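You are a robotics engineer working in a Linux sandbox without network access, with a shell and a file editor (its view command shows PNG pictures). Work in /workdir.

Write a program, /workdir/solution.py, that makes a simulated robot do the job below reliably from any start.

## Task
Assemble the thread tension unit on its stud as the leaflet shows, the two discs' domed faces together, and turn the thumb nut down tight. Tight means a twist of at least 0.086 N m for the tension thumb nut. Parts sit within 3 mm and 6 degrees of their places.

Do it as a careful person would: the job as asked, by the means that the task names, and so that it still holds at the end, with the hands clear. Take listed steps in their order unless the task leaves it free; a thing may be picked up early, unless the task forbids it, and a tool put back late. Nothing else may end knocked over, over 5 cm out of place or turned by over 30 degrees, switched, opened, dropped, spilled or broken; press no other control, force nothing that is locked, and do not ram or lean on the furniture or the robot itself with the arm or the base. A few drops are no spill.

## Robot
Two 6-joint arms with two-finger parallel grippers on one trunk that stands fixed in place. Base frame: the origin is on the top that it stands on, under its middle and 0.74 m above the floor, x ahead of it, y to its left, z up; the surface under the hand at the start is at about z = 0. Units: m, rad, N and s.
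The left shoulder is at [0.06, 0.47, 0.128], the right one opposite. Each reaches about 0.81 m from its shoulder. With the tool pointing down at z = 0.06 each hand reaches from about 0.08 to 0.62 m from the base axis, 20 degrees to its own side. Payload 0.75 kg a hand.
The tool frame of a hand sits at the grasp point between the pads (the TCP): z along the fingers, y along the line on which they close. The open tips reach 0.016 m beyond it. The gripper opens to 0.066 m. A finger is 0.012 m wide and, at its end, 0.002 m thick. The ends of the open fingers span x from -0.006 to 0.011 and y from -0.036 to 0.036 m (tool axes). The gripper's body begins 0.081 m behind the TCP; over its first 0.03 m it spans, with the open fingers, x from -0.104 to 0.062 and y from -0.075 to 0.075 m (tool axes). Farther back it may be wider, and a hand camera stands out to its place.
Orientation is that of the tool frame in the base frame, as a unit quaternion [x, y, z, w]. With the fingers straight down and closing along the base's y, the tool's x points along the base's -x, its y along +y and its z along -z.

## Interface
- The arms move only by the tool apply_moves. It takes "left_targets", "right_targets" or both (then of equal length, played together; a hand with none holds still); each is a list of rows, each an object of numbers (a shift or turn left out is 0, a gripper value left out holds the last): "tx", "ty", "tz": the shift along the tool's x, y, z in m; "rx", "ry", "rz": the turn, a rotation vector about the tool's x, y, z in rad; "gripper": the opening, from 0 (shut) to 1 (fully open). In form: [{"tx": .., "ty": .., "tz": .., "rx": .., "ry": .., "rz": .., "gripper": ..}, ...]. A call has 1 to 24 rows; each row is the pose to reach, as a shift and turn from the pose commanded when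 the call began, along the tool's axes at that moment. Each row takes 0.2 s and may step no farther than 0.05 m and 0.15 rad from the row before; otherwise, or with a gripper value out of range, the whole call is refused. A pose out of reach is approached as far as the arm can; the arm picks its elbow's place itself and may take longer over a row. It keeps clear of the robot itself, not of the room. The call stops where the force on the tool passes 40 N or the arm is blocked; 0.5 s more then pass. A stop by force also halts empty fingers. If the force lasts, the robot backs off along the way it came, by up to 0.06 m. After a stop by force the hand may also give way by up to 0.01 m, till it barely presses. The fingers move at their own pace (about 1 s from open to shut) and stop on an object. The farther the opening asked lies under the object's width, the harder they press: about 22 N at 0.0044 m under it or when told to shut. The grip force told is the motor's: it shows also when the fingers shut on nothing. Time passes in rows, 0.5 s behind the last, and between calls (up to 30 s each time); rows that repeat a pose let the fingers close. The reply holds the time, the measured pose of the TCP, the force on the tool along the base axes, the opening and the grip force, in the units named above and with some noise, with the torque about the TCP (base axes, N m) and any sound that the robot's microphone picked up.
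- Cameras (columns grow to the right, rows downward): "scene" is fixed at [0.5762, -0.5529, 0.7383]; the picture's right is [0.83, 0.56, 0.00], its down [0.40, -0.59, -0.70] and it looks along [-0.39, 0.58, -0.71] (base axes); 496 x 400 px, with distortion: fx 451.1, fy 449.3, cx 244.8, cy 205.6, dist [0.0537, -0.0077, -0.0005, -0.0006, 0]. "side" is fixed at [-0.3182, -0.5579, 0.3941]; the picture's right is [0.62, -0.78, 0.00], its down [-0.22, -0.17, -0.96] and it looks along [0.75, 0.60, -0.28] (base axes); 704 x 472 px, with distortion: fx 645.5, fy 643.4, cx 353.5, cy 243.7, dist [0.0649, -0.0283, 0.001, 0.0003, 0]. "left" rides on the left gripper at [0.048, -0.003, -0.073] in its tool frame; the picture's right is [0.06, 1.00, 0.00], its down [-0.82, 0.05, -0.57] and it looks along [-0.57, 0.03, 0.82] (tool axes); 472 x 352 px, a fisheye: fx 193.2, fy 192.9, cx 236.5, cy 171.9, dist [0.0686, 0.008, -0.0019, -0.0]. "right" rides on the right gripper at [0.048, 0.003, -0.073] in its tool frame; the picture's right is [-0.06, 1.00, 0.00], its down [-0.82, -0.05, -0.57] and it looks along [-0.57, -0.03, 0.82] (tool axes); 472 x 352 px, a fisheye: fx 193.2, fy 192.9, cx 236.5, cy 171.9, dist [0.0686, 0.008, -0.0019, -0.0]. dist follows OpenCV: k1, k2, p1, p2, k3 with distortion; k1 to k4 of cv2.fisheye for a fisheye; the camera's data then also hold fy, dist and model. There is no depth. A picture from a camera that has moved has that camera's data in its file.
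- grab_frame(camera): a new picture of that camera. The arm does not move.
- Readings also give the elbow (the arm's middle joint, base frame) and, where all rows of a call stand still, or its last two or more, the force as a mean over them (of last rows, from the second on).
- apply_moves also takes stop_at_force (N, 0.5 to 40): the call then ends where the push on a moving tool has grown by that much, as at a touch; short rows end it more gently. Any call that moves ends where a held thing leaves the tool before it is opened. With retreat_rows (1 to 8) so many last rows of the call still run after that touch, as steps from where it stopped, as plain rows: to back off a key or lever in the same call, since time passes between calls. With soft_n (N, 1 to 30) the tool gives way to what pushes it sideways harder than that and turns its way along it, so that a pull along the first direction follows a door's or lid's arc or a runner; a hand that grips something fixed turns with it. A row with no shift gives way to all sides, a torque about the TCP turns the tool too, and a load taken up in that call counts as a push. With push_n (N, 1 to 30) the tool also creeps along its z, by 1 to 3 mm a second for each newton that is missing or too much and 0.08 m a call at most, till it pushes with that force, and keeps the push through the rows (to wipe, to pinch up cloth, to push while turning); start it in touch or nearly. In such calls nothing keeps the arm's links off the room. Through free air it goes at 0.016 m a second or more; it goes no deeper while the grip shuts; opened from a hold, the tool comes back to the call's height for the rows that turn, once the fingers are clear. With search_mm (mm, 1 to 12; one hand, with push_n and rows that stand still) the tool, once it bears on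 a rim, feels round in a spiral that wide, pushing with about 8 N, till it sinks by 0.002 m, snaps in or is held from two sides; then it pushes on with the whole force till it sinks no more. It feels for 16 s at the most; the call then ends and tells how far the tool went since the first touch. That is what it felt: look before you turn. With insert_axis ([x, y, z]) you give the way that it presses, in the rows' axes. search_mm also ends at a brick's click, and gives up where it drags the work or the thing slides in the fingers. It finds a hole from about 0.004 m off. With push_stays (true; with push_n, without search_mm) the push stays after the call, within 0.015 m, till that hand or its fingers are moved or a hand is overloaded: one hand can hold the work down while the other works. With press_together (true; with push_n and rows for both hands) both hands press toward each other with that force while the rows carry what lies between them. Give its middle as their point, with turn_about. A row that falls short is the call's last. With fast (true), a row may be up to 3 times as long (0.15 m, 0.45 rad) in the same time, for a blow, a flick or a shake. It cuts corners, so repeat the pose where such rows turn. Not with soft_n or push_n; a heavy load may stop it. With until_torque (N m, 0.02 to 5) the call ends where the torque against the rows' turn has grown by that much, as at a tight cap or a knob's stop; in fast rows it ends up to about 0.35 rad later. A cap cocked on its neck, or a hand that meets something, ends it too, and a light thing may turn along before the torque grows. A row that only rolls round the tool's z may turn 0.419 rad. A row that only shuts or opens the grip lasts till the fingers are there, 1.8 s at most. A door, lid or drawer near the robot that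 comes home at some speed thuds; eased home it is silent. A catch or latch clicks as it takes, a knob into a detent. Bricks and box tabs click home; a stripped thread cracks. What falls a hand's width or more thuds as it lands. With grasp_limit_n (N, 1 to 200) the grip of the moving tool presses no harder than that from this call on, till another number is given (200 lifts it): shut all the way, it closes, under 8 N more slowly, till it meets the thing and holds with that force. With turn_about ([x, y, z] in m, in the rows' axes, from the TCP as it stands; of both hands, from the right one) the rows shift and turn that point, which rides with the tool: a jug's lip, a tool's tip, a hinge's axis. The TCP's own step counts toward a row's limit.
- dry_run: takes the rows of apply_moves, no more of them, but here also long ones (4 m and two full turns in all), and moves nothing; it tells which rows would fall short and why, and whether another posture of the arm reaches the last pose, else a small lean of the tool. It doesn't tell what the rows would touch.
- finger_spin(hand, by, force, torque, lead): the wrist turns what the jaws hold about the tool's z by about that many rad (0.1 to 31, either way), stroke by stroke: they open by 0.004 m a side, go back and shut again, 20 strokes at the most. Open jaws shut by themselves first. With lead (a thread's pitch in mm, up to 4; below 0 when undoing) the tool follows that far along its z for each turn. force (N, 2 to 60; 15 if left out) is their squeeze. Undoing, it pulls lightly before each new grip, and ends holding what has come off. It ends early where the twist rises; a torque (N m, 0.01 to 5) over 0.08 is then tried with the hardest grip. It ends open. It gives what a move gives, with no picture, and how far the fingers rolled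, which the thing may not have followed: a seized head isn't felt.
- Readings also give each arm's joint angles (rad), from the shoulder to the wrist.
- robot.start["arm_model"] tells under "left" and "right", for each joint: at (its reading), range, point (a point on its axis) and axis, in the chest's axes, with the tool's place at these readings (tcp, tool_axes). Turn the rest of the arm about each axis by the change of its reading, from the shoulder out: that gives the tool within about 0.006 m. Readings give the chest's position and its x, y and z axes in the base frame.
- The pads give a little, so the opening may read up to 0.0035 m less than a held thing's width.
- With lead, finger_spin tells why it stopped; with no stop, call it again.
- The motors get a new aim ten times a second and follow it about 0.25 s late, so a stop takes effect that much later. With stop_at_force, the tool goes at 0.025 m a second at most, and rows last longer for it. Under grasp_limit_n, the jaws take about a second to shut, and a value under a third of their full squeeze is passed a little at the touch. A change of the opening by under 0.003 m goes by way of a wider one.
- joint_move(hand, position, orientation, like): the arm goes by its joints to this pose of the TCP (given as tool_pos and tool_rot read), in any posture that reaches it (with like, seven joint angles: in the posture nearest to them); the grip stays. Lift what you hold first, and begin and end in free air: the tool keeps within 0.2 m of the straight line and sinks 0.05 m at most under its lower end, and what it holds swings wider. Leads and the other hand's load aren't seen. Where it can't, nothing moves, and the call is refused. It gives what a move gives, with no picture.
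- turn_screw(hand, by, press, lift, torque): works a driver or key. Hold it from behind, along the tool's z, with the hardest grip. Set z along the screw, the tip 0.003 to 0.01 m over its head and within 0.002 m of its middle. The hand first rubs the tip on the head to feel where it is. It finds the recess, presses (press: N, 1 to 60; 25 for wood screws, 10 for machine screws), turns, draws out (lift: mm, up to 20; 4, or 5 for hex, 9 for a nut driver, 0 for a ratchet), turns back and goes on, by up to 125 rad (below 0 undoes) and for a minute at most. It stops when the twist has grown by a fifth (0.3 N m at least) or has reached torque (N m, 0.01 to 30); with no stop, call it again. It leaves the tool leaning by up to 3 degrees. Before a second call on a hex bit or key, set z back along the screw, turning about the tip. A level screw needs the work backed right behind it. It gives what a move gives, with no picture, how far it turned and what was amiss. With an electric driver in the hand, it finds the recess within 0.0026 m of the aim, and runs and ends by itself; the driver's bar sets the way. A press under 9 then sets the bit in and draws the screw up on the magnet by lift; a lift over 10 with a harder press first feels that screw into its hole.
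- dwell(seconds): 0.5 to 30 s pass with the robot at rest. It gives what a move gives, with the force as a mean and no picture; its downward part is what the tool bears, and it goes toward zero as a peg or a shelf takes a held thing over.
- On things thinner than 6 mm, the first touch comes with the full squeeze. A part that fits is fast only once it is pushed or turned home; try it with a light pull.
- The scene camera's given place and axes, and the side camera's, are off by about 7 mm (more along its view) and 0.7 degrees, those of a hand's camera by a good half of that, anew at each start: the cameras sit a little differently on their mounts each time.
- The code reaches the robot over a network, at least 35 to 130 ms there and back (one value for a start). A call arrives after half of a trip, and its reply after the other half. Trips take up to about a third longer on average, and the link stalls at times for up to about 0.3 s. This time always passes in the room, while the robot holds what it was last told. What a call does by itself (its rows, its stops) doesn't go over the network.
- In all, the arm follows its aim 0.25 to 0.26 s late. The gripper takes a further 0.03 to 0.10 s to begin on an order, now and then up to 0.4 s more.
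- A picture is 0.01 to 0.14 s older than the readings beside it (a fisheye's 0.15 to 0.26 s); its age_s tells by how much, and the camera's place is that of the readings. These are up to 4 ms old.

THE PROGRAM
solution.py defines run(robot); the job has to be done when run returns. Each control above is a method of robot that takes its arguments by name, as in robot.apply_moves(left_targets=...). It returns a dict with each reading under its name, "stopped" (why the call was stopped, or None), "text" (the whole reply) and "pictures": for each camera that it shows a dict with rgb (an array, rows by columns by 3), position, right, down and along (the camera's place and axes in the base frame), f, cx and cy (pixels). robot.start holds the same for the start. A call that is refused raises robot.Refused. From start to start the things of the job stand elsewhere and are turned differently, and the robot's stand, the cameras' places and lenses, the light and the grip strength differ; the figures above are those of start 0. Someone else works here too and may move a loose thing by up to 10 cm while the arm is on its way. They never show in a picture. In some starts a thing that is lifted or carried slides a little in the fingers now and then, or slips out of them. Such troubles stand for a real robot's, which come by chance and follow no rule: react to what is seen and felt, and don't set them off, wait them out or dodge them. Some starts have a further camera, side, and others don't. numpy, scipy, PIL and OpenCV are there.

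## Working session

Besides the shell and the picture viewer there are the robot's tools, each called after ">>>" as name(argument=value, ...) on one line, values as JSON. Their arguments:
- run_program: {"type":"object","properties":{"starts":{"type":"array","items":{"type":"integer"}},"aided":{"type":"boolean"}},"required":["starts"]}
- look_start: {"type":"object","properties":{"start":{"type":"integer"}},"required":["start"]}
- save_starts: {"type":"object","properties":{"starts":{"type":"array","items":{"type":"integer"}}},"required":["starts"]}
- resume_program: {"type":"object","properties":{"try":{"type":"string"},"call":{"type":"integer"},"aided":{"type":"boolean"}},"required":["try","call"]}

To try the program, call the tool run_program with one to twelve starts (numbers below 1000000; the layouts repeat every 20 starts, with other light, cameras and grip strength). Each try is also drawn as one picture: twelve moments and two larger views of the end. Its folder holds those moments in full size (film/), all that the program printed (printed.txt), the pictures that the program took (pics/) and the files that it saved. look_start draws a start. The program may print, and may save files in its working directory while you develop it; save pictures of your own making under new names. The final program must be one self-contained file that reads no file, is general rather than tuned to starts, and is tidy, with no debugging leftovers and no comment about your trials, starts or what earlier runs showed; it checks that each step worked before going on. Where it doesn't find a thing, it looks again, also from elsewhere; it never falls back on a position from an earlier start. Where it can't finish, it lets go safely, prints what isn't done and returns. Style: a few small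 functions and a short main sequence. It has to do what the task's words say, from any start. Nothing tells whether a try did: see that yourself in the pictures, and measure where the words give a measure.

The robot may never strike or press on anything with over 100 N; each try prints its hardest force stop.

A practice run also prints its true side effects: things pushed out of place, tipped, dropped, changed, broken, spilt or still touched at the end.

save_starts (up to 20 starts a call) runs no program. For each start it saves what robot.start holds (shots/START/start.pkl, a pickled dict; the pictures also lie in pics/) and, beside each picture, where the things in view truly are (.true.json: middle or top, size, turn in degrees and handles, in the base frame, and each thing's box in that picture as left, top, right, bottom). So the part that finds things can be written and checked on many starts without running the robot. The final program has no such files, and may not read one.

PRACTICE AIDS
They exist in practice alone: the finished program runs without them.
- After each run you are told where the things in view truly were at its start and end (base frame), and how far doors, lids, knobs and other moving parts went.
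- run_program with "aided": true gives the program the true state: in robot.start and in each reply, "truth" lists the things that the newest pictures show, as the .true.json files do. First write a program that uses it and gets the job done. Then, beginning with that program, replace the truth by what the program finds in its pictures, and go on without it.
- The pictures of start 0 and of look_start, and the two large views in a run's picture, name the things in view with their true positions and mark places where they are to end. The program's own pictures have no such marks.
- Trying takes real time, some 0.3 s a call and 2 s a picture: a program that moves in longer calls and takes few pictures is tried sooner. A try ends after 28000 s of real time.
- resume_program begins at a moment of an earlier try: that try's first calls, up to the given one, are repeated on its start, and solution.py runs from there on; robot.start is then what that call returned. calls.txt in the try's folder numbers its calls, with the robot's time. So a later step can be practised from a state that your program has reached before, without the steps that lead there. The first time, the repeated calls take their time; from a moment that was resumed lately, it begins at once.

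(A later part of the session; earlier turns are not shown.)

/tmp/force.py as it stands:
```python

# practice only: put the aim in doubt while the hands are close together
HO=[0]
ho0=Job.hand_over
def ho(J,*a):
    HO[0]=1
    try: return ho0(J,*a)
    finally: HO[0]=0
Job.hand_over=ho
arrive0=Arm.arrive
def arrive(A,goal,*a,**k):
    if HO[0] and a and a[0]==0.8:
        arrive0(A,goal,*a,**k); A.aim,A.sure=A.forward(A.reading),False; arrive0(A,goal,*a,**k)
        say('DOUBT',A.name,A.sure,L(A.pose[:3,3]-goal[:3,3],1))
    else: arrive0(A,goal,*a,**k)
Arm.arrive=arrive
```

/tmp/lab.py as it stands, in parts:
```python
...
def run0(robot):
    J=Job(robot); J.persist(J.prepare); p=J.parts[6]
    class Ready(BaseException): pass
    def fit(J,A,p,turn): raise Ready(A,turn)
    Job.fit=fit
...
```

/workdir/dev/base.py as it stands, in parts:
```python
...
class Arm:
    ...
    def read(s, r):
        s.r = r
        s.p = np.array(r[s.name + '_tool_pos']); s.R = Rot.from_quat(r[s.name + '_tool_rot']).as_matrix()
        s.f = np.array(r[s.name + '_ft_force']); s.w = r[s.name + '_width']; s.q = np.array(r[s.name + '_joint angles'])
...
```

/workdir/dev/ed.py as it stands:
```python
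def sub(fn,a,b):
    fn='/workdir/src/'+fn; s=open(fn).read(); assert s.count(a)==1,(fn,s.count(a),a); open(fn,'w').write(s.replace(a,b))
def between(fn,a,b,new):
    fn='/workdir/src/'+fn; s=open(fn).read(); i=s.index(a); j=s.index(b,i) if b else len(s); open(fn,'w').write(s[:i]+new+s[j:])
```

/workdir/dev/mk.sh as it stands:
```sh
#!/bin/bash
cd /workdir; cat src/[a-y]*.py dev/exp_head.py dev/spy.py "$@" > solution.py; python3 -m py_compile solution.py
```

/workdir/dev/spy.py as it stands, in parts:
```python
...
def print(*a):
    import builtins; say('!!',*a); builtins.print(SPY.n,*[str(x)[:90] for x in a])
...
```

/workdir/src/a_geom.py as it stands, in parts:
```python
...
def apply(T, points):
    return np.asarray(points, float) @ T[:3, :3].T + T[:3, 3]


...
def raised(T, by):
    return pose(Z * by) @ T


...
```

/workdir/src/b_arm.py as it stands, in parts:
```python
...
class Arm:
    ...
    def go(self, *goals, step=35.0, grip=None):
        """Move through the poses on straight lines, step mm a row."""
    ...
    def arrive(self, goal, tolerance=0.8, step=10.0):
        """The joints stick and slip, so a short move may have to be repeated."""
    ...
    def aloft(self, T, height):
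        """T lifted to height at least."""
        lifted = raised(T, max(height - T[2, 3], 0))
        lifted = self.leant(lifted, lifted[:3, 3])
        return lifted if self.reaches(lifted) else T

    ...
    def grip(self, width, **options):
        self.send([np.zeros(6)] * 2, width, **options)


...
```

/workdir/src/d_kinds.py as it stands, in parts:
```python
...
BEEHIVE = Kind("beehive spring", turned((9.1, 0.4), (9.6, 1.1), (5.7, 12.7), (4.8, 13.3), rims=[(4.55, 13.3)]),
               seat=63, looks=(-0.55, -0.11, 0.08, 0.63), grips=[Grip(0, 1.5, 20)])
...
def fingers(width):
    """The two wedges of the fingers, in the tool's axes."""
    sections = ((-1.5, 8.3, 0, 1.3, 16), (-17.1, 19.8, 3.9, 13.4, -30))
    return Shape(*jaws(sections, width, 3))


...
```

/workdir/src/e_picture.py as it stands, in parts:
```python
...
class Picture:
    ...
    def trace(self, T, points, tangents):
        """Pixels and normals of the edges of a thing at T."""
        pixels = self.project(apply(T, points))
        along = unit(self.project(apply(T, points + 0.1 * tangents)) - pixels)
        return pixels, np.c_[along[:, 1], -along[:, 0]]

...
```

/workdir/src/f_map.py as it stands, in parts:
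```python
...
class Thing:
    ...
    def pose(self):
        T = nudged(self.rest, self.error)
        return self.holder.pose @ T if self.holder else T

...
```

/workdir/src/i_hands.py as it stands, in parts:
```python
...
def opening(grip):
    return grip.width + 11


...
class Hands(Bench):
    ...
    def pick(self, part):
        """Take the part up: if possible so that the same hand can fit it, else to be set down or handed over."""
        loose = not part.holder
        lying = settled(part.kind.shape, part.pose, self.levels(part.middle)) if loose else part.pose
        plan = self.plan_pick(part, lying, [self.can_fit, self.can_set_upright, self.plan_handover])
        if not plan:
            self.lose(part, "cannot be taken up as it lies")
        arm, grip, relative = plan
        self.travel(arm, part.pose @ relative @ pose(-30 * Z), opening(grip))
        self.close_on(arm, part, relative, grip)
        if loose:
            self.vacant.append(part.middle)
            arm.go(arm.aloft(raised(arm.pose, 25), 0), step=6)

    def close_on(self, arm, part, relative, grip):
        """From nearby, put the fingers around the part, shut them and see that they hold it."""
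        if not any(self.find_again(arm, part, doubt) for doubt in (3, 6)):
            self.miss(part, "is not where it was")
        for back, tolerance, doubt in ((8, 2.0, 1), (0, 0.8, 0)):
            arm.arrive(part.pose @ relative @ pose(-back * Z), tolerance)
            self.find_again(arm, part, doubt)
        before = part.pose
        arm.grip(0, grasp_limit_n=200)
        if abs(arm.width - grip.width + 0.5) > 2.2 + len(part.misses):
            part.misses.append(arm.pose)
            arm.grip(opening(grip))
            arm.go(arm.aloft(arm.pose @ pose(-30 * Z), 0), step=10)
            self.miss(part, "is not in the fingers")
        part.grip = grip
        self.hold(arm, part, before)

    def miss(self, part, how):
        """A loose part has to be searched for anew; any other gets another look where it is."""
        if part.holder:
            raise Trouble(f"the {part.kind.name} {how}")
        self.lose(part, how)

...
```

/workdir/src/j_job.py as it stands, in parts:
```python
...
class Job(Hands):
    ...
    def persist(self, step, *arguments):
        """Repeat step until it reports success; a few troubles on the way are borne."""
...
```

>>> run_program(starts=[402,408,438], aided=true)

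```text
start 402: the program ran to its end; ended at 844 s after 526 calls; force stops 0; side effects: none; picture: runs/038_start402/film.png
truly, at the start (base frame, m): tension stud block middle [0.268, 0.015, 0.064], turned -79.0 degrees; spring barrel middle [0.42, 0.147, 0.021], turned -115.0 degrees; check spring middle [0.274, 0.205, 0.025], turned 0.0 degrees; thread guard middle [0.237, 0.355, 0.019], turned -163.0 degrees; tension disc middle [0.355, 0.14, 0.023], turned -90.0 degrees; tension disc middle [0.355, 0.22, 0.023], turned -90.0 degrees; release washer middle [0.265, -0.145, 0.023], turned -90.0 degrees; beehive spring middle [0.356, -0.118, 0.019], turned -92.0 degrees; stop washer middle [0.265, -0.3, 0.023], turned -90.0 degrees; numbered dial middle [0.355, -0.16, 0.018], turned -90.0 degrees; tension thumb nut middle [0.396, -0.008, 0.019], turned 76.0 degrees; tension unit board middle [0.35, -0.01, 0.014], turned -90.0 degrees; tension unit leaflet middle [0.616, 0.001, 0.133], turned -90.0 degrees; red t-shirt middle [0.315, 0.526, 0.036]; cream mending basket middle [0.31, 0.524, 0.03], turned -90.0 degrees
truly, at the end (base frame, m): tension stud block middle [0.268, 0.015, 0.064], turned -79.0 degrees; spring barrel middle [0.42, 0.147, 0.021], turned -115.0 degrees; check spring middle [0.274, 0.205, 0.025], turned 0.0 degrees; thread guard middle [0.237, 0.355, 0.019], turned -163.0 degrees; tension disc middle [0.355, 0.14, 0.023], turned -90.0 degrees; tension disc middle [0.355, 0.22, 0.023], turned -90.0 degrees; release washer middle [0.265, -0.145, 0.023], turned -90.0 degrees; beehive spring middle [0.363, 0.047, 0.019], turned -93.0 degrees; stop washer middle [0.265, -0.3, 0.023], turned -90.0 degrees; numbered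 dial middle [0.355, -0.16, 0.018], turned -90.0 degrees; tension thumb nut middle [0.396, -0.008, 0.019], turned 76.0 degrees; tension unit board middle [0.35, -0.01, 0.014], turned -90.0 degrees; blue shorts middle [0.296, -0.545, 0.031]; tension unit leaflet middle [0.616, 0.001, 0.133], turned -90.0 degrees; grey mending basket middle [0.31, -0.544, 0.03], turned -90.0 degrees; folded blue shorts middle [0.07, -0.722, 0.023], turned -90.0 degrees

start 408: the program ran to its end; ended at 1019 s after 626 calls; force stops 0; side effects: none; picture: runs/038_start408/film.png
truly, at the start (base frame, m): tension stud block middle [0.231, 0.036, 0.064], turned 38.0 degrees; spring barrel middle [0.364, 0.091, 0.021], turned -168.0 degrees; check spring middle [0.274, 0.205, 0.025], turned 0.0 degrees; thread guard middle [0.268, 0.314, 0.019], turned -15.0 degrees; tension disc middle [0.355, 0.14, 0.023], turned -90.0 degrees; tension disc middle [0.355, 0.22, 0.023], turned -90.0 degrees; release washer middle [0.265, -0.145, 0.023], turned -90.0 degrees; beehive spring middle [0.335, -0.041, 0.019], turned 123.0 degrees; stop washer middle [0.265, -0.3, 0.023], turned -90.0 degrees; numbered dial middle [0.355, -0.16, 0.018], turned -90.0 degrees; tension thumb nut middle [0.452, -0.03, 0.019], turned -99.0 degrees; tension unit board middle [0.35, -0.01, 0.014], turned -90.0 degrees; tension unit leaflet middle [0.615, 0.03, 0.133], turned -89.0 degrees; red t-shirt middle [0.315, 0.526, 0.036]; blue shorts middle [0.296, -0.545, 0.031]; cream mending basket middle [0.31, 0.524, 0.03], turned -90.0 degrees
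truly, at the end (base frame, m): tension stud block middle [0.231, 0.036, 0.064], turned 38.0 degrees; spring barrel middle [0.364, 0.091, 0.021], turned -168.0 degrees; check spring middle [0.274, 0.205, 0.025], turned 0.0 degrees; thread guard middle [0.268, 0.314, 0.019], turned -15.0 degrees; tension disc middle [0.355, 0.14, 0.023], turned -90.0 degrees; tension disc middle [0.355, 0.22, 0.023], turned -90.0 degrees; release washer middle [0.265, -0.145, 0.023], turned -90.0 degrees; beehive spring middle [0.358, 0.027, 0.019], turned -160.0 degrees; stop washer middle [0.265, -0.3, 0.023], turned -90.0 degrees; numbered dial middle [0.355, -0.16, 0.018], turned -90.0 degrees; tension thumb nut middle [0.452, -0.03, 0.019], turned -99.0 degrees; tension unit board middle [0.35, -0.01, 0.014], turned -90.0 degrees; blue shorts middle [0.296, -0.545, 0.031]; tension unit leaflet middle [0.615, 0.03, 0.133], turned -89.0 degrees; grey mending basket middle [0.31, -0.544, 0.03], turned -90.0 degrees; hand crank board middle [0.2, -0.01, -0.239], turned -90.0 degrees
162 Trying again: the beehive spring has slipped out of the fingers.
368 Trying again: the right arm was stopped: stopped in row 4 (right hand): the held thing lef
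370 Trying again: the beehive spring has slipped out of the fingers.

start 438: the program ran to its end; ended at 1268 s after 641 calls; force stops 0; side effects: none; picture: runs/038_start438/film.png
truly, at the start (base frame, m): tension stud block middle [0.175, -0.2, 0.061], turned -102.0 degrees; spring barrel middle [0.383, 0.08, 0.021], turned -138.0 degrees; check spring middle [0.274, 0.205, 0.025], turned 0.0 degrees; thread guard middle [0.108, 0.178, 0.007], turned 117.0 degrees; tension disc middle [0.355, 0.14, 0.023], turned -90.0 degrees; tension disc middle [0.355, 0.22, 0.023], turned -90.0 degrees; release washer middle [0.265, -0.145, 0.023], turned -90.0 degrees; beehive spring middle [0.179, 0.06, 0.007], turned 66.0 degrees; stop washer middle [0.265, -0.3, 0.023], turned -90.0 degrees; numbered dial middle [0.355, -0.16, 0.018], turned -90.0 degrees; tension thumb nut middle [0.221, -0.043, 0.019], turned 42.0 degrees; tension unit board middle [0.35, -0.01, 0.014], turned -90.0 degrees; blue shorts middle [0.296, -0.545, 0.031]; grey mending basket middle [0.31, -0.544, 0.03], turned -90.0 degrees; tension unit leaflet middle [0.611, 0.006, 0.133], turned -90.0 degrees
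truly, at the end (base frame, m): tension stud block middle [0.175, -0.2, 0.061], turned -102.0 degrees; spring barrel middle [0.383, 0.08, 0.021], turned -138.0 degrees; check spring middle [0.274, 0.205, 0.025], turned 0.0 degrees; thread guard middle [0.108, 0.178, 0.007], turned 117.0 degrees; tension disc middle [0.355, 0.14, 0.023], turned -90.0 degrees; tension disc middle [0.355, 0.22, 0.023], turned -90.0 degrees; release washer middle [0.265, -0.145, 0.023], turned -90.0 degrees; beehive spring middle [0.255, 0.047, 0.019], turned -15.0 degrees; stop washer middle [0.265, -0.3, 0.023], turned -90.0 degrees; numbered dial middle [0.355, -0.16, 0.018], turned -90.0 degrees; tension thumb nut middle [0.221, -0.043, 0.019], turned 42.0 degrees; tension unit board middle [0.35, -0.01, 0.014], turned -90.0 degrees; red t-shirt middle [0.315, 0.525, 0.036]; cream mending basket middle [0.31, 0.524, 0.03], turned -90.0 degrees; tension unit leaflet middle [0.611, 0.006, 0.133], turned -90.0 degrees; folded red t-shirt middle [0.065, 0.7, 0.031], turned -89.0 degrees
83 Trying again: the right arm was stopped: stopped in row 6 (right hand): the held thing lef
85 Trying again: the beehive spring has slipped out of the fingers.
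174 Trying again: the right arm was stopped: stopped in row 6 (right hand): the held thing lef
176 Trying again: the beehive spring has slipped out of the fingers.
284 Trying again: the right arm was stopped: stopped in row 4 (right hand): the held thing lef
286 Trying again: the beehive spring has slipped out of the fingers.
352 Trying again: the right arm was stopped: stopped in row 6 (right hand): the held thing lef
354 Trying again: the beehive spring has slipped out of the fingers.
432 Trying again: the beehive spring has slipped out of the fingers.
489 Trying again: the right arm was stopped: stopped in row 6 (right hand): the held thing lef
491 Trying again: the beehive spring has slipped out of the fingers.
561 Trying again: the right arm was stopped: stopped in row 4 (right hand): the held thing lef
563 Trying again: the beehive spring has slipped out of the fingers.
641 capped
```

```bash
cd /workdir; cp solution_v35.py solution.py; for d in runs/038*; do echo $d; grep -h "RES\|DOUBT\|!!" $d/trace.txt | cut -c1-140; done
```

```text
runs/038_start402
  91 RES 0 8 r F4>4 up0.0 w20.1 h16.4 20.1 
 111 RES 0 200 l F-1>2 up-0.3 w19.6 h15.8 19.6 
 132 RES 0 8 l F3>2 up0.0 w19.8 h16.1 19.8 
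 149 RES 0 200 l F5>7 up0.2 w19.6 h16.4 19.6 
 167 RES 0 8 l F-1>0 up-0.0 w20.2 h16.2 19.9 
 186 RES 0 200 l F2>1 up-0.1 w19.7 h16.5 19.7 
 201 RES 0 8 l F8>7 up0.1 w20.1 h16.3 19.7 
 217 RES 0 200 l F8>8 up0.2 w19.4 h16.2 19.4 
 235 RES 0 8 l F5>8 up-0.1 w20.1 h16.1 20.1 
 263 RES 0 200 l F6>7 up-0.0 w19.3 h16.4 19.3 
 283 RES 0 8 l F3>-0 up0.2 w20.1 h16.8 20.1 
 303 RES 0 200 l F3>2 up-0.3 w19.4 h16.6 19.4 
 320 RES 0 8 l F8>9 up-0.2 w20.0 h16.0 20.0 
 339 RES 0 200 l F11>8 up-0.1 w19.4 h16.4 19.4 
 358 RES 0 8 l F3>7 up-0.1 w20.0 h16.4 20.0 
 377 RES 0 200 l F7>7 up-0.0 w19.5 h16.5 19.5 
 396 RES 0 8 l F-1>1 up0.2 w19.7 h16.4 19.7 
 414 RES 0 200 l F-1>2 up-0.0 w19.2 h17.0 19.2 
 433 RES 0 8 l F-1>0 up0.1 w19.8 h16.7 19.8 
 451 RES 0 200 l F7>4 up-0.1 w19.4 h16.9 19.4 
 469 RES 0 8 l F8>9 up-0.3 w19.8 h16.3 19.7 
 488 RES 0 200 l F2>2 up0.1 w19.5 h16.5 19.5 
 506 RES 0 8 l F6>5 up0.0 w19.7 h16.5 19.7 
 526 RES 0 200 l F5>5 up0.1 w19.4 h16.5 19.4 
runs/038_start408
  86 RES 0 8 r F0>8 up-1.5 w19.8 h14.6 19.7 
 106 RES 0 200 l F6>6 up0.0 w19.3 h16.7 19.3 
 125 RES 0 8 l F3>3 up-0.2 w20.7 h16.6 20.1 
 145 RES 0 200 l F2>7 up-0.1 w19.2 h15.7 19.6 
 160 RES 0 8 l F2>4 up0.2 w20.1 h16.3 19.7 OUT stopped in row 16 (left hand): the held thing left the
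 162 !! Trying again: the beehive spring has slipped out of the fingers.
 221 RES 0 200 l F-0>5 up-0.6 w19.4 h15.6 19.4 
 244 RES 0 8 r F-1>-0 up0.8 w19.8 h16.9 19.5 
 262 RES 0 200 r F0>-0 up0.0 w19.2 h15.3 18.6 
 277 RES 0 8 r F2>3 up-0.1 w19.6 h14.6 19.6 
 296 RES 0 200 r F-0>3 up-0.5 w19.5 h14.5 19.5 
 315 RES 0 8 r F0>4 up-1.4 w19.7 h15.0 19.7 
 337 RES 0 200 r F-1>0 up0.2 w19.3 h15.4 19.3 
 353 RES 0 8 r F2>3 up-0.2 w20.1 h14.9 20.1 
 368 !! Trying again: the right arm was stopped: stopped in row 4 (right hand): the held thing left the tool; the commanded pose is now the 
 370 !! Trying again: the beehive spring has slipped out of the fingers.
 426 RES 0 200 r F-1>2 up0.7 w17.7 F1>5 up-0.2 w19.5 h14.3 19.5 
 448 RES 0 8 l F9>7 up0.2 w19.9 h16.7 19.7 
 467 RES 0 200 l F2>0 up0.1 w19.3 h16.0 19.3 
 487 RES 0 8 l F1>0 up0.2 w19.8 h16.0 19.8 
 507 RES 0 200 l F1>6 up0.1 w19.3 h16.7 19.3 
 527 RES 0 8 l F3>11 up-0.1 w19.8 h16.7 19.6 
 547 RES 0 200 l F-1>1 up0.1 w19.6 h17.0 19.6 
 566 RES 0 8 l F9>6 up-0.0 w20.0 h16.4 20.0 
 586 RES 0 200 l F1>0 up0.1 w19.7 h16.7 19.7 
 605 RES 0 8 l F10>3 up0.1 w19.9 h16.0 19.9 
 626 RES 0 200 l F0>-0 up0.0 w19.3 h17.3 19.3 
runs/038_start438
  83 !! Trying again: the right arm was stopped: stopped in row 6 (right hand): the held thing left the tool; the commanded pose is now the 
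  85 !! Trying again: the beehive spring has slipped out of the fingers.
 174 !! Trying again: the right arm was stopped: stopped in row 6 (right hand): the held thing left the tool; the commanded pose is now the 
 176 !! Trying again: the beehive spring has slipped out of the fingers.
 272 RES 0 8 r F0>2 up0.1 w19.2 F-0>2 up-0.1 w19.3 F-0>1 up0.1 w20.3 h13.8 20.3 
 284 !! Trying again: the right arm was stopped: stopped in row 4 (right hand): the held thing left the tool; the commanded pose is now the 
 286 !! Trying again: the beehive spring has slipped out of the fingers.
 342 RES 0 200 r F-1>1 up0.4 w18.0 F-1>0 up0.0 w19.1 h15.5 19.1 
 352 !! Trying again: the right arm was stopped: stopped in row 6 (right hand): the held thing left the tool; the commanded pose is now the 
 354 !! Trying again: the beehive spring has slipped out of the fingers.
 418 RES 0 8 r F1>2 up0.3 w18.9 F-2>0 up0.5 w19.9 h15.0 19.9 
 430 RES 0 200 r F2>8 up-0.6 w19.6 h14.9 OUT  stopped in row 8 (right hand): the held thing left th
 432 !! Trying again: the beehive spring has slipped out of the fingers.
 489 !! Trying again: the right arm was stopped: stopped in row 6 (right hand): the held thing left the tool; the commanded pose is now the 
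 491 !! Trying again: the beehive spring has slipped out of the fingers.
 549 RES 0 8 r F-2>-0 up0.6 w19.4 F1>0 up0.2 w20.2 h15.6 20.2 
 561 !! Trying again: the right arm was stopped: stopped in row 4 (right hand): the held thing left the tool; the commanded pose is now the 
 563 !! Trying again: the beehive spring has slipped out of the fingers.
 624 RES 0 200 r F-0>5 up-0.1 w18.6 F2>-0 up0.1 w19.7 h15.1 19.7 
 640 RES 0 8 r F0>4 up-0.2 w20.2 h14.9 20.2 
 641 !! capped
```

```bash
cd /workdir; python3 - <<'E'
import glob,re,collections
rows=collections.defaultdict(list)
for f in sorted(glob.glob('runs/0[23]*/trace.txt')):
    L=open(f).read().split('\n'); part=None
    for i,l in enumerate(L):
        m=re.search(r'== (.*) cpu',l)
        if m: part=m.group(1).strip()
        m=re.search(r'pick (\w+) x(\S+) lean (\S+) turn \S+ tool t(\S+).*?> #\d+ w([\d.]+)',l)
        if m and part:
            out=''
            for l2 in L[i+1:i+12]:
                if ' pick ' in l2 or 'SEAT' in l2 or 'put down' in l2: break
                if 'held thing left' in l2 or 'slipped' in l2:
                    out='OUT+%d'%(int(l2.split()[0])-int(l.split()[0])); break
            rows[part].append((float(m.group(5)),out,f[5:8],f.split('start')[1].split('/')[0],m.group(3)))
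for p,r in rows.items():
    r=[x for x in r if x[2]!='038']
    r.sort()
    ok=[x[0] for x in r if not x[1]]
    import numpy as np
    if ok: print(p,len(r),'ok pct',np.percentile(ok,[0,3,10,50,90,100]).round(1).tolist(),'| out:',' '.join(f'{x[0]}{x[1][3:]}({x[3]})' for x in r if x[1]))
print(sorted(x[0] for x in rows['beehive spring'] if not x[1] and x[2]!='038')[:25])
E
```

```text
spring barrel 49 ok pct [24.2, 24.3, 24.4, 24.6, 25.0, 25.2] | out: 24.4+18(11) 24.5+15(202) 24.7+17(304) 25.0+13(213) 25.1+14(304)
check spring 84 ok pct [14.2, 14.4, 14.5, 14.7, 15.9, 16.2] | out: 14.3+13(319) 14.4+17(312) 14.4+17(311) 14.4+17(311) 14.4+18(300) 14.5+17(308) 14.6+13(213) 14.6+15(316) 14.6+16(311) 14.6+19(312) 14.6+26(311) 14.7+13(308) 14.7+13(319) 14.7+14(316) 14.7+15(308) 14.7+18(313) 14.7+20(309) 14.7+21(327) 14.8+17(200) 14.9+17(327) 15.2+16(308)
thread guard 47 ok pct [10.7, 10.7, 10.8, 11.2, 11.7, 28.7] | out: 11.2+17(208) 11.2+18(307) 11.3+18(307) 11.7+15(202)
lower disc 38 ok pct [28.0, 28.2, 28.3, 28.7, 29.0, 29.1] | out: 28.3+17(312) 28.9+14(312) 29.0+15(208)
upper disc 37 ok pct [28.2, 28.3, 28.4, 28.7, 29.0, 29.2] | out: 28.6+17(208) 28.7+13(202)
release washer 38 ok pct [20.2, 20.3, 20.4, 20.5, 20.8, 20.8] | out: 20.4+16(302) 20.5+14(309) 20.6+17(309)
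beehive spring 83 ok pct [18.8, 19.0, 19.1, 19.4, 19.6, 19.9] | out: 15.8+7(11) 18.2+9(408) 18.4+8(408) 18.4+8(408) 18.9+13(404) 18.9+13(402) 18.9+9(4) 19.3+13(304) 19.3+14(402) 19.3+15(402) 19.4+11(402) 19.4+14(402) 19.5+12(304) 19.5+17(202) 19.5+9(10) 19.7+17(307)
stop washer 32 ok pct [16.6, 16.7, 16.7, 16.8, 17.1, 17.2] | out: 
numbered dial 40 ok pct [32.7, 32.9, 33.0, 33.4, 33.7, 33.7] | out: 32.5+17(300) 33.4+13(208) 33.4+16(312) 33.5+17(312) 33.6+13(300)
thumb nut 42 ok pct [23.4, 23.4, 23.5, 23.6, 23.9, 24.1] | out: 23.3+15(300) 23.6+13(312) 23.7+12(13) 23.7+15(300) 23.8+17(312) 23.9+18(208)
[18.8, 19.0, 19.0, 19.0, 19.1, 19.1, 19.1, 19.1, 19.2, 19.2, 19.2, 19.2, 19.2, 19.2, 19.3, 19.3, 19.3, 19.3, 19.3, 19.3, 19.3, 19.3, 19.3, 19.4, 19.4]
```

```bash
cd /workdir; sed -n 1,40p runs/038_start438/trace.txt | cut -c1-170; ls runs/038_start438 runs/038_start438/pics | head -20; ls dev
```

```text
   0 ==  cpu 1 real 1
  59 survey: 15 spots; block [182,-200,9] y-102 t11 T[175,-200,61] y-102 t12 cpu 11
  59 == beehive spring cpu 11 real 171
  69   #27 exam [180,64] beehive spring [179,59,6] t0 T[179,60,7] y66 t0 | beehi 29 0.74; stop  18 0.61;
  73   pick right x0 lean 0 turn 15 tool t0 > #30 w19.2
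  83    STOP stopped in row 6 (right hand): the held thing left the tool; the commanded pose is now the measured one
  83 !! Trying again: the right arm was stopped: stopped in row 6 (right hand): the held thing left the tool; the commanded pose is now the measured one.
  85 !! Trying again: the beehive spring has slipped out of the fingers.
 117 survey: 15 spots; block [184,-200,9] y-102 t11 T[175,-200,61] y-102 t12 cpu 16
 147 survey: 15 spots; block [183,-201,9] y-102 t11 T[175,-200,61] y-102 t12 cpu 18
 157   #62 exam [182,64] beehive spring [180,58,7] t0 T[178,59,7] y71 t0 | beehi 26 0.71; stop  13 0.54;
 161   pick right x0 lean 0 turn 15 tool t0 > #65 w19.3
 174    STOP stopped in row 6 (right hand): the held thing left the tool; the commanded pose is now the measured one
 174 !! Trying again: the right arm was stopped: stopped in row 6 (right hand): the held thing left the tool; the commanded pose is now the measured one.
 176 !! Trying again: the beehive spring has slipped out of the fingers.
 180       miss left [4,1,-8] travel<travel q [-0.7,0.4,1.2,-0.1,1.5,-0.7]
 209 survey: 15 spots; block [184,-201,9] y-102 t11 T[175,-200,61] y-102 t12 cpu 24
 239 survey: 14 spots; block [184,-201,9] y-102 t11 T[175,-200,61] y-102 t12 cpu 26
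 249   #97 exam [178,62] beehive spring [177,56,6] t0 T[176,58,7] y75 t0 | beehi 29 0.74; stop  16 0.59;
 253   pick right x0 lean 0 turn 30 tool t0 > #100 w20.3
 266    #101 bring  [2.8,0.1,13.8] sw-1 s77 w20.3 at t2 T[176,58,25] y76 t0
 272   put down [280,-2,12] y0 t0
 272 RES 0 8 r F0>2 up0.1 w19.2 F-0>2 up-0.1 w19.3 F-0>1 up0.1 w20.3 h13.8 20.3 
 272 == beehive spring cpu 29 real 685
 273   pick right x0 lean 0 turn 60 tool t0 > #104 w18.0
 284    STOP stopped in row 4 (right hand): the held thing left the tool; the commanded pose is now the measured one
 284 !! Trying again: the right arm was stopped: stopped in row 4 (right hand): the held thing left the tool; the commanded pose is now the measured one.
 286 !! Trying again: the beehive spring has slipped out of the fingers.
 317 survey: 14 spots; block [184,-201,8] y-102 t11 T[175,-200,61] y-102 t12 cpu 32
 326   #122 exam [282,-2] beehive spring [282,0,16] t0 T[282,0,19] y74 t0 | beehi 22 0.66; upper -12 0.33;
 328   pick right x0 lean 0 turn 60 tool t0 > #125 w19.1
 337    #126 bring  [3.6,0.1,15.5] sw-1 s80 w19.1 at t2 T[283,-1,39] y73 t0
 342   put down [232,46,12] y0 t0
 342 RES 0 200 r F-1>1 up0.4 w18.0 F-1>0 up0.0 w19.1 h15.5 19.1 
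 342 == beehive spring cpu 36 real 883
 343   pick right x0 lean 0 turn 75 tool t0 > #129 w18.9
 352    STOP stopped in row 6 (right hand): the held thing left the tool; the commanded pose is now the measured one
 352 !! Trying again: the right arm was stopped: stopped in row 6 (right hand): the held thing left the tool; the commanded pose is now the measured one.
 354 !! Trying again: the beehive spring has slipped out of the fingers.
 385 survey: 15 spots; block [184,-201,8] y-102 t11 T[175,-200,61] y-102 t12 cpu 38
runs/038_start438:
calls.txt
film
film.png
log.pkl
pics
printed.txt
solution.py
start.pkl
trace.txt

runs/038_start438/pics:
000_left.json
000_left.png
000_right.json
000_right.png
000_scene.json
000_scene.png
000_side.json
000_side.png
ba.py
ba0.pkl
ba2.py
ba3.py
base.py
c1.py
c2.py
c3.py
c4.py
c5.py
cal.py
cam.py
dims.json
dims.pkl
drop.py
e1.py
e2.py
e3.py
e4.py
e5.py
e6.py
ed.py
ex1.py
ex2.py
ex3.py
ex4.py
ex5.py
ex6.py
exp_head.py
fb.py
fb2.py
fb3.py
fb4.py
finger.py
fit0.py
idt.py
init.pkl
kin0.py
kinds.tpl
lab.py
lab2.py
lab3.py
lab4.py
last.sh
lib.py
lt.sh
mk.sh
mont.py
nut.sh
nutfit.py
nutfit2.py
pl.py
r0.py
r1.py
r2.py
r3.py
resume.py
s1.py
side.pkl
spy.py
st.py
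sv.py
t1.py
t2.py
t3.py
t4.py
t5.py
t6.py
t7.py
t8.py
tv.py
tv2.py
tv3.py
tv4.py
tv5.py
tv6.py
v1.py
v2.py
v3.py
v4.py
v5.py
```

```bash
cd /workdir; python3 - <<'E'
import sys; sys.path.insert(0,'dev')
from ed import sub
sub('i_hands.py','''        before = part.pose
        arm.grip(0, grasp_limit_n=200)
        if abs(''','''        before = part.pose
        self.pinch(arm, part, relative, grip)
        if abs(''')
sub('i_hands.py','''    def miss(self, part, how):''','''    def pinch(self, arm, part, relative, grip):
        """Shut the fingers. The beehive would slide out if they had only its flank, so then they take it deeper."""
        arm.grip(0, grasp_limit_n=200)
        for deeper in (1.5, 3.0, 4.0):
            if part.kind is BEEHIVE and 0.9 < grip.width - arm.width < 9:
                arm.grip(opening(grip))
                arm.arrive(part.pose @ relative @ pose(deeper * Z))
                arm.grip(0, grasp_limit_n=200)

    def miss(self, part, how):''')
sub('i_hands.py','''            self.vacant.append(part.middle)
            arm.go(arm.aloft(raised(arm.pose, 25), 0), step=6)
''','''            arm.go(arm.aloft(raised(arm.pose, 25), 0), step=6)
            self.vacant.append(apply(lying, part.kind.middle))
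''')
E
grep -n "def middle" -A3 src/f_map.py; grep -c handover runs/0[23]*/trace.txt | grep -v ":0" | tr '\n' ' '; grep -n "pick\|STOP\|F[-0-9]*>" runs/037_start408/trace.txt | cut -c1-150 | head -20; grep -h -B3 -A3 handover runs/02*/trace.txt | cut -c1-130 | head -30
```

```text
31:    def middle(self):
32-        return apply(self.pose, self.kind.middle)
33-
34-    def forget(self):
runs/021_start6/trace.txt:1 runs/022_start5/trace.txt:1 runs/023_start6/trace.txt:1 runs/026_start202/trace.txt:1 runs/026_start205/trace.txt:1 runs/026_start206/trace.txt:1 runs/026_start208/trace.txt:1 runs/028_start225/trace.txt:1 runs/028_start226/trace.txt:1 runs/029_start300/trace.txt:1 runs/029_start304/trace.txt:1 runs/031_start311/trace.txt:3 runs/037_start402/trace.txt:6 5:  70   pick right x0 lean 0 turn 60 tool t0 > #30 w18.2
6:  79    STOP stopped in row 5 (right hand): the held thing left the tool; the commanded pose is now the measured one
12: 153   pick right x0 lean 0 turn 60 tool t0
13: 164    STOP stopped in row 2 (right hand): the held thing left the tool; the commanded pose is now the measured one
19: 248   pick right x0 lean 0 turn 30 tool t0 > #102 w18.4
20: 256    STOP stopped in row 4 (right hand): the held thing left the tool; the commanded pose is now the measured one
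26: 330   pick right x0 lean 0 turn 30 tool t0 > #137 w18.4
27: 338    STOP stopped in row 5 (right hand): the held thing left the tool; the commanded pose is now the measured one
35: 434   pick right x0 lean 0 turn 30 tool t0
36: 442    STOP stopped in row 2 (right hand): the force on the tool passed its limit at 40 N (the readings are from after the
  86   pick right grip (0, 5.5, 25) lean 130 tool t4 q [ 1.2  0.3  1.9 -0.   1.   1.2]
  96   #32 closed w24.7
  98    #33 advance held [-1.1 -0.   7.8] swing 130 w24.7 at t134 T[169, -155, 33] y-162 t135
  98   handover right
 102    #34 hand_over held [-1.  -0.   7.7] swing 130 w24.7 at t68 T[298, 18, 220] y-34 t70
 104   pick left grip (0, 5.5, 25) lean 0 tool t68 q [-0.7  0.4  1.5 -1.2  1.2 -1.2]
 114   #37 closed w24.5
--
 441   #114 exam [164,66] beehive spring [164,63,7] t180 T[165,63,7] y130 t180 | beehi 23 0.71; stop  5 0.54;
 443   pick left x0 lean 180 turn 75 tool t0 > #117 w19.5
 451    #118 advance [3.8,0.1,9.2] sw-180 s63 w19.5 at t179 T[166,62,31] y130 t180
 451   handover left
 455    #119 hand_over [3.8,0.1,9.3] sw-179 s64 w19.5 at t87 T[285,-16,223] y165 t89
 457   pick right x0 lean 30 turn -15 tool t93 > #122 w19.3
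 473    #123 advance [3.5,-0.0,13.1] sw30 s80 w19.3 at t87 T[281,-16,225] y165 t89
--
  82   #29 exam [168,-158] spring barrel [165,-158,10] t136 T[169,-157,10] y-160 t134 | sprin/ 35 0.72; lower/ 7 0.50;
  84   pick right x0 lean 140 turn 150 tool t5 > #32 w24.4
  96    #33 bring  [-0.5,-0.1,6.0] sw140 s71 w24.4 at t135 T[170,-156,34] y-160 t135
  96   handover right
 100    #34 hand_over [-0.5,-0.1,6.0] sw140 s67 w24.4 at t70 T[301,11,227] y161 t70
 102   pick left x0 lean 0 turn 60 tool t70 > #37 w24.5
 122    #38 bring  [0.8,0.0,17.9] sw0 s73 w24.5 at t70 T[300,10,231] y161 t70
--
 704   #208 exam [278,132] upper disc [277,131,14] t180 T[355,220,45] y-90 t180 | upper 36 0.72; relea 5 0.45;
 706   pick left x0 lean 180 turn 45 tool t0 > #211 w28.5
 715    #212 bring  [2.9,0.1,11.9] sw-179 s83 w28.5 at t179 T[355,220,45] y-90 t180
 715   handover left
 719    #213 hand_over [3.0,0.0,12.0] sw-180 s77 w28.3 at t97 T[355,220,45] y-90 t180
 722   pick right x0 lean 0 turn -30 tool t97 > #216 w28.3
```

```bash
cd /workdir; python3 - <<'E'
import sys; sys.path.insert(0,'dev')
from ed import sub
sub('i_hands.py','(1.5, 3.0, 4.0)','(1.5, 3.0)')
s=open('dev/lab4.py').read()
s=s.replace("    class Ready(BaseException): pass\n","    if J.drawn: return J.persist(J.advance,J.parts[0])\n    class Ready(BaseException): pass\n")
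open('/tmp/lab5.py','w').write(s)
E
(cat /tmp/lab5.py /tmp/force.py; echo "ND=16;VAR=[(0,200),(1.5,200)]") > /tmp/lab.py; dev/mk.sh /tmp/lab.py
```

```text
(no output)
```

>>> run_program(starts=[438,408,426], aided=true)

```text
start 438: the program ran to its end; ended at 819 s after 515 calls; force stops 0; side effects: none; picture: runs/039_start438/film.png
truly, at the start (base frame, m): tension stud block middle [0.175, -0.2, 0.061], turned -102.0 degrees; spring barrel middle [0.383, 0.08, 0.021], turned -138.0 degrees; check spring middle [0.274, 0.205, 0.025], turned 0.0 degrees; thread guard middle [0.108, 0.178, 0.007], turned 117.0 degrees; tension disc middle [0.355, 0.14, 0.023], turned -90.0 degrees; tension disc middle [0.355, 0.22, 0.023], turned -90.0 degrees; release washer middle [0.265, -0.145, 0.023], turned -90.0 degrees; beehive spring middle [0.179, 0.06, 0.007], turned 66.0 degrees; stop washer middle [0.265, -0.3, 0.023], turned -90.0 degrees; numbered dial middle [0.355, -0.16, 0.018], turned -90.0 degrees; tension thumb nut middle [0.221, -0.043, 0.019], turned 42.0 degrees; tension unit board middle [0.35, -0.01, 0.014], turned -90.0 degrees; blue shorts middle [0.296, -0.545, 0.031]; grey mending basket middle [0.31, -0.544, 0.03], turned -90.0 degrees; tension unit leaflet middle [0.611, 0.006, 0.133], turned -90.0 degrees
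truly, at the end (base frame, m): tension stud block middle [0.174, -0.2, 0.061], turned -101.0 degrees; spring barrel middle [0.383, 0.08, 0.021], turned -138.0 degrees; check spring middle [0.274, 0.205, 0.025], turned 0.0 degrees; thread guard middle [0.108, 0.178, 0.007], turned 117.0 degrees; tension disc middle [0.355, 0.14, 0.023], turned -90.0 degrees; tension disc middle [0.355, 0.22, 0.023], turned -90.0 degrees; release washer middle [0.265, -0.145, 0.023], turned -90.0 degrees; beehive spring middle [0.231, 0.051, 0.019], turned 62.0 degrees; stop washer middle [0.265, -0.3, 0.023], turned -90.0 degrees; numbered dial middle [0.355, -0.16, 0.018], turned -90.0 degrees; tension thumb nut middle [0.221, -0.043, 0.019], turned 42.0 degrees; tension unit board middle [0.35, -0.01, 0.014], turned -90.0 degrees; red t-shirt middle [0.315, 0.525, 0.036]; cream mending basket middle [0.31, 0.524, 0.03], turned -90.0 degrees; tension unit leaflet middle [0.611, 0.006, 0.133], turned -90.0 degrees; folded red t-shirt middle [0.065, 0.7, 0.031], turned -89.0 degrees
243 Trying again: the right arm was stopped: stopped in row 5 (right hand): the held thing lef
245 Trying again: the beehive spring has slipped out of the fingers.

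start 408: the program ran to its end; ended at 834 s after 472 calls; force stops 0; side effects: none; picture: runs/039_start408/film.png
truly, at the start (base frame, m): tension stud block middle [0.231, 0.036, 0.064], turned 38.0 degrees; spring barrel middle [0.364, 0.091, 0.021], turned -168.0 degrees; check spring middle [0.274, 0.205, 0.025], turned 0.0 degrees; thread guard middle [0.268, 0.314, 0.019], turned -15.0 degrees; tension disc middle [0.355, 0.14, 0.023], turned -90.0 degrees; tension disc middle [0.355, 0.22, 0.023], turned -90.0 degrees; release washer middle [0.265, -0.145, 0.023], turned -90.0 degrees; beehive spring middle [0.335, -0.041, 0.019], turned 123.0 degrees; stop washer middle [0.265, -0.3, 0.023], turned -90.0 degrees; numbered dial middle [0.355, -0.16, 0.018], turned -90.0 degrees; tension thumb nut middle [0.452, -0.03, 0.019], turned -99.0 degrees; tension unit board middle [0.35, -0.01, 0.014], turned -90.0 degrees; tension unit leaflet middle [0.615, 0.03, 0.133], turned -89.0 degrees; red t-shirt middle [0.315, 0.526, 0.036]; blue shorts middle [0.296, -0.545, 0.031]; cream mending basket middle [0.31, 0.524, 0.03], turned -90.0 degrees
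truly, at the end (base frame, m): tension stud block middle [0.231, 0.036, 0.064], turned 38.0 degrees; spring barrel middle [0.364, 0.091, 0.021], turned -168.0 degrees; check spring middle [0.274, 0.205, 0.025], turned 0.0 degrees; thread guard middle [0.268, 0.314, 0.019], turned -15.0 degrees; tension disc middle [0.355, 0.14, 0.023], turned -90.0 degrees; tension disc middle [0.355, 0.22, 0.023], turned -90.0 degrees; release washer middle [0.265, -0.145, 0.023], turned -90.0 degrees; beehive spring middle [0.316, 0.031, 0.019], turned 88.0 degrees; stop washer middle [0.265, -0.3, 0.023], turned -90.0 degrees; numbered dial middle [0.355, -0.16, 0.018], turned -90.0 degrees; tension thumb nut middle [0.452, -0.03, 0.019], turned -99.0 degrees; tension unit board middle [0.35, -0.01, 0.014], turned -90.0 degrees; red t-shirt middle [0.315, 0.526, 0.036]; cream mending basket middle [0.31, 0.524, 0.03], turned -90.0 degrees; tension unit leaflet middle [0.615, 0.03, 0.133], turned -89.0 degrees; folded red t-shirt middle [0.065, 0.7, 0.031], turned -89.0 degrees
360 Trying again: the beehive spring has slipped out of the fingers.
417 Trying again: the beehive spring has slipped out of the fingers.

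start 426: the program ran to its end; ended at 327 s after 171 calls; force stops 0; side effects: none; picture: runs/039_start426/film.png
truly, at the start (base frame, m): tension stud block middle [0.424, -0.005, 0.064], turned -92.0 degrees; spring barrel middle [0.169, -0.157, 0.01], turned -160.0 degrees; check spring middle [0.274, 0.205, 0.025], turned 0.0 degrees; thread guard middle [0.154, 0.086, 0.007], turned 32.0 degrees; tension disc middle [0.355, 0.14, 0.023], turned -90.0 degrees; tension disc middle [0.355, 0.22, 0.023], turned -90.0 degrees; release washer middle [0.265, -0.145, 0.023], turned -90.0 degrees; beehive spring middle [0.266, 0.072, 0.019], turned -137.0 degrees; stop washer middle [0.265, -0.3, 0.023], turned -90.0 degrees; numbered dial middle [0.355, -0.16, 0.018], turned -90.0 degrees; tension thumb nut middle [0.248, -0.058, 0.019], turned -171.0 degrees; tension unit board middle [0.35, -0.01, 0.014], turned -90.0 degrees; tension unit leaflet middle [0.617, 0.013, 0.133], turned -88.0 degrees; blue shorts middle [0.296, -0.545, 0.031]
truly, at the end (base frame, m): tension stud block middle [0.404, 0.034, 0.064], turned -91.0 degrees; spring barrel middle [0.404, 0.035, 0.052], turned 169.0 degrees; check spring middle [0.274, 0.205, 0.025], turned 0.0 degrees; thread guard middle [0.154, 0.086, 0.007], turned 32.0 degrees; tension disc middle [0.355, 0.14, 0.023], turned -90.0 degrees; tension disc middle [0.355, 0.22, 0.023], turned -90.0 degrees; release washer middle [0.265, -0.145, 0.023], turned -90.0 degrees; beehive spring middle [0.266, 0.072, 0.019], turned -137.0 degrees; stop washer middle [0.265, -0.3, 0.023], turned -90.0 degrees; numbered dial middle [0.355, -0.16, 0.018], turned -90.0 degrees; tension thumb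 nut middle [0.248, -0.058, 0.019], turned -171.0 degrees; tension unit board middle [0.35, -0.01, 0.014], turned -90.0 degrees; tension unit leaflet middle [0.617, 0.013, 0.133], turned -88.0 degrees; blue shorts middle [0.296, -0.545, 0.031]; grey mending basket middle [0.31, -0.544, 0.03], turned -90.0 degrees; folded blue shorts middle [0.07, -0.722, 0.023], turned -90.0 degrees
```

```bash
cd /workdir; cp solution_v35.py solution.py; for d in runs/039*; do echo $d; grep -h "RES\|DOUBT\|!!\|SEAT" $d/trace.txt | cut -c1-140; done
```

```text
runs/039_start408
 133 RES 0 200 l F1>-0 up1.2 w19.2 h17.1 19.3 
 152 RES 1.5 200 r F0>4 up-0.2 w19.5 h16.2 19.5 
 167 RES 0 200 r F0>1 up0.1 w19.2 h15.3 19.2 
 188 RES 1.5 200 r F2>2 up-1.5 w19.1 F-0>0 up0.1 w19.2 h15.5 19.2 
 208 RES 0 200 r F-2>0 up0.3 w19.1 F3>8 up-0.2 w19.4 h14.2 19.4 
 230 RES 1.5 200 r F1>8 up-0.3 w18.2 F0>2 up1.9 w17.9 F-0>0 up0.1 w19.2 h14.7 19.2 
 245 RES 0 200 r F0>6 up-0.2 w19.2 h15.8 19.2 
 263 RES 1.5 200 r F-0>0 up0.1 w19.3 h16.3 19.3 
 277 RES 0 200 r F2>7 up-0.6 w19.5 h15.3 19.5 
 295 RES 1.5 200 r F2>3 up0.2 w18.3 F0>-1 up0.1 w19.3 h16.0 19.3 
 310 RES 0 200 r F-1>-1 up0.0 w19.4 h15.4 19.4 
 328 RES 1.5 200 r F-1>2 up0.4 w18.3 F-0>2 up0.0 w19.4 h15.8 19.4 
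 343 RES 0 200 r F2>5 up-0.3 w19.4 h15.3 19.4 
 358 RES 1.5 200 r F1>7 up-0.6 w18.9 F-0>0 up0.0 w19.2 h15.2 19.2 OUT  stopped in row 1 (right hand): the held thing left th
 360 !! Trying again: the beehive spring has slipped out of the fingers.
 415 RES 0 200 r F0>2 up-0.3 w19.4 h14.7 OUT  stopped in row 11 (right hand): the held thing left t
 417 !! Trying again: the beehive spring has slipped out of the fingers.
 472 RES 1.5 200 r F2>7 up-0.5 w18.8 F1>0 up0.0 w19.5 h15.4 19.5 OUT  stopped in row 13 (right hand): the held thing left t
runs/039_start426
 127 DOUBT left False [0.5,-0.3,-2.2] > #37 w24.7
 171   #44 SEAT 32 0.73 best 35 0.76 [0,0,31] y-0 t2 Trel[-1,0,31] t0 want 31 T[404,34,64] y-91 t0
runs/039_start438
  88 RES 0 200 r F-1>1 up0.7 w19.3 h15.2 19.3 
 112 RES 1.5 200 r F1>3 up0.3 w17.7 F2>8 up-0.3 w19.0 F0>-0 up-0.0 w19.4 h14.4 19.4 
 131 RES 0 200 r F1>7 up-0.3 w18.7 F1>-1 up0.1 w19.5 h14.4 19.5 
 155 RES 1.5 200 r F1>4 up-0.1 w17.9 F-1>0 up-0.8 w19.5 h14.5 19.5 
 175 RES 0 200 r F-0>2 up0.2 w18.6 F-1>0 up0.1 w19.3 h14.2 19.3 
 202 RES 1.5 200 r F-0>3 up0.3 w17.2 F0>0 up0.4 w17.9 F1>5 up-0.3 w19.3 h14.1 19.3 
 228 RES 0 200 r F-2>0 up3.0 w16.6 F0>-0 up0.2 w19.5 h13.1 19.5 
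 243 !! Trying again: the right arm was stopped: stopped in row 5 (right hand): the held thing left the tool; the commanded pose is now the 
 245 !! Trying again: the beehive spring has slipped out of the fingers.
 316 RES 1.5 200 r F-1>2 up0.5 w17.2 F1>4 up-0.3 w19.2 F-0>2 up0.1 w17.3 F-1>2 up0.3 w18.5 F-1>0 up0.2 w19.1 h14.1 19.1 
 340 RES 0 200 r F-0>3 up0.1 w18.8 F-1>0 up0.2 w19.5 h14.1 19.5 
 368 RES 1.5 200 r F0>3 up0.1 w17.7 F1>4 up0.3 w19.0 F-0>0 up0.3 w19.2 h14.4 19.2 
 403 RES 0 200 r F-3>3 up1.0 w16.2 F-1>3 up0.4 w18.3 F1>-0 up0.1 w19.3 h13.7 19.3 
 429 RES 1.5 200 r F-1>3 up0.9 w17.0 F-1>2 up0.7 w18.5 F-1>0 up0.2 w19.3 h14.8 19.3 
 448 RES 0 200 r F-1>-0 up0.5 w19.5 h15.3 19.5 
 478 RES 1.5 200 r F-0>1 up0.8 w16.9 F-1>1 up0.7 w18.9 F2>4 up-0.2 w19.4 h14.0 19.4 
 497 RES 0 200 r F-0>-0 up0.2 w19.4 h15.2 19.4 
 515 RES 1.5 200 r F2>3 up-0.1 w18.1 F-0>0 up0.4 w19.2 h15.8 19.1 OUT  stopped in row 15 (right hand): the held thing left t
```

```bash
cd /workdir; awk '$1>=340' runs/039_start408/trace.txt | cut -c1-150 | head -40; sed -n '355,360p;413,416p;470,473p' runs/039_start408/calls.txt | cut -c1-160
```

```text
 343   put down [280,-74,12] y-0 t0
 343 RES 0 200 r F2>5 up-0.3 w19.4 h15.3 19.4 
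 343 == beehive spring cpu 34 real 991
 344   pick right x0 lean 0 turn 60 tool t0 > #99 w19.2
 355    #100 bring  [3.5,0.0,15.2] sw-1 s72 w19.2 at t2 T[288,-70,41] y139 t1
 358    STOP stopped in row 1 (right hand): the held thing left the tool; the commanded pose is now the measured one
 358 RES 1.5 200 r F1>7 up-0.6 w18.9 F-0>0 up0.0 w19.2 h15.2 19.2 OUT  stopped in row 1 (right hand): the held thing left th
 358 == beehive spring cpu 34 real 1029
 360 !! Trying again: the beehive spring has slipped out of the fingers.
 391 survey: 12 spots; block [224,33,12] y38 t0 T[231,36,64] y38 t0 cpu 37
 400   #118 exam [280,-74] beehive spring [280,-74,19] t0 T[289,-71,19] y138 t0 | beehi 24 0.68; stop  14 0.56;
 402   pick right x0 lean 0 turn 60 tool t0 > #121 w19.4
 414    #122 bring  [3.1,0.1,14.7] sw-1 s76 w19.4 at t2 T[288,-70,41] y138 t1
 415    STOP stopped in row 11 (right hand): the held thing left the tool; the commanded pose is now the measured one
 415 RES 0 200 r F0>2 up-0.3 w19.4 h14.7 OUT  stopped in row 11 (right hand): the held thing left t
 415 == beehive spring cpu 39 real 1177
 417 !! Trying again: the beehive spring has slipped out of the fingers.
 448 survey: 12 spots; block [224,33,12] y37 t0 T[231,36,64] y38 t0 cpu 41
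 457   #140 exam [280,-74] beehive spring [279,-74,20] t0 T[288,-71,19] y139 t0 | beehi 28 0.72; stop  15 0.56;
 459   pick right x0 lean 0 turn 60 tool t0 > #143 w19.5
 470    #144 bring  [3.7,-0.0,15.4] sw-1 s79 w19.5 at t2 T[288,-71,40] y139 t0
 472    STOP stopped in row 13 (right hand): the held thing left the tool; the commanded pose is now the measured one
 472 RES 1.5 200 r F2>7 up-0.5 w18.8 F1>0 up0.0 w19.5 h15.4 19.5 OUT  stopped in row 13 (right hand): the held thing left t
 472 end cpu 44 real 1314
355 606.7 s grab_frame
356 610.6 s apply_moves
357 614.4 s apply_moves
358 615.1 s apply_moves
359 615.2 s grab_frame
360 616.9 s apply_moves
413 720.1 s apply_moves
414 720.2 s grab_frame
415 723.0 s apply_moves
416 723.0 s grab_frame
470 827.5 s grab_frame
471 831.4 s apply_moves
472 834.4 s apply_moves
```

```bash
cd /workdir; cat src/[a-y]*.py > solution.py; cp solution.py solution_v40.py; python3 -m py_compile solution.py; python3 -m pyflakes solution.py 2>&1 | head -5; awk 'length>124' solution.py; diff solution_v35.py solution.py | grep '^>'
```

```text
python3.13: No module named pyflakes
> import contextlib
>         self.aim = self.forward(self.reading)       # the pose last commanded
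>         self.sure = False                           # whether that is more than an estimate
>         self.mount = inv(self.aim) @ camera_pose(robot.start["pictures"][name])
>         self.aim = nudged(self.aim, steps[-1])
>         if reply["stopped"]:
>             self.aim, self.sure = self.forward(self.reading), False
>             if not options:
>                 raise Trouble(f"the {self.name} arm was stopped: {reply['stopped']}")
>         """Rows count from the last command; if that is in doubt, the present pose is commanded, unless it is refused."""
>         if not self.sure:
>             with contextlib.suppress(self.robot.Refused):
>                 self.note(self.robot.joint_move(hand=self.name, position=(aim[:3, 3] / 1000).tolist(),
>                                                 orientation=Rotation.from_matrix(aim[:3, :3]).as_quat().tolist()))
>                 self.aim, self.sure = aim, True
>             self.sure = False
>                 self.sure = False
>             self.vacant.append(apply(lying, part.kind.middle))
>         self.pinch(arm, part, relative, grip)
> 
>     def pinch(self, arm, part, relative, grip):
>         """Shut the fingers. The beehive would slide out if they had only its flank, so then they take it deeper."""
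>         arm.grip(0, grasp_limit_n=200)
>         for deeper in (1.5, 3.0):
>             if part.kind is BEEHIVE and 0.9 < grip.width - arm.width < 9:
>                 arm.grip(opening(grip))
>                 arm.arrive(part.pose @ relative @ pose(deeper * Z))
>                 arm.grip(0, grasp_limit_n=200)
```

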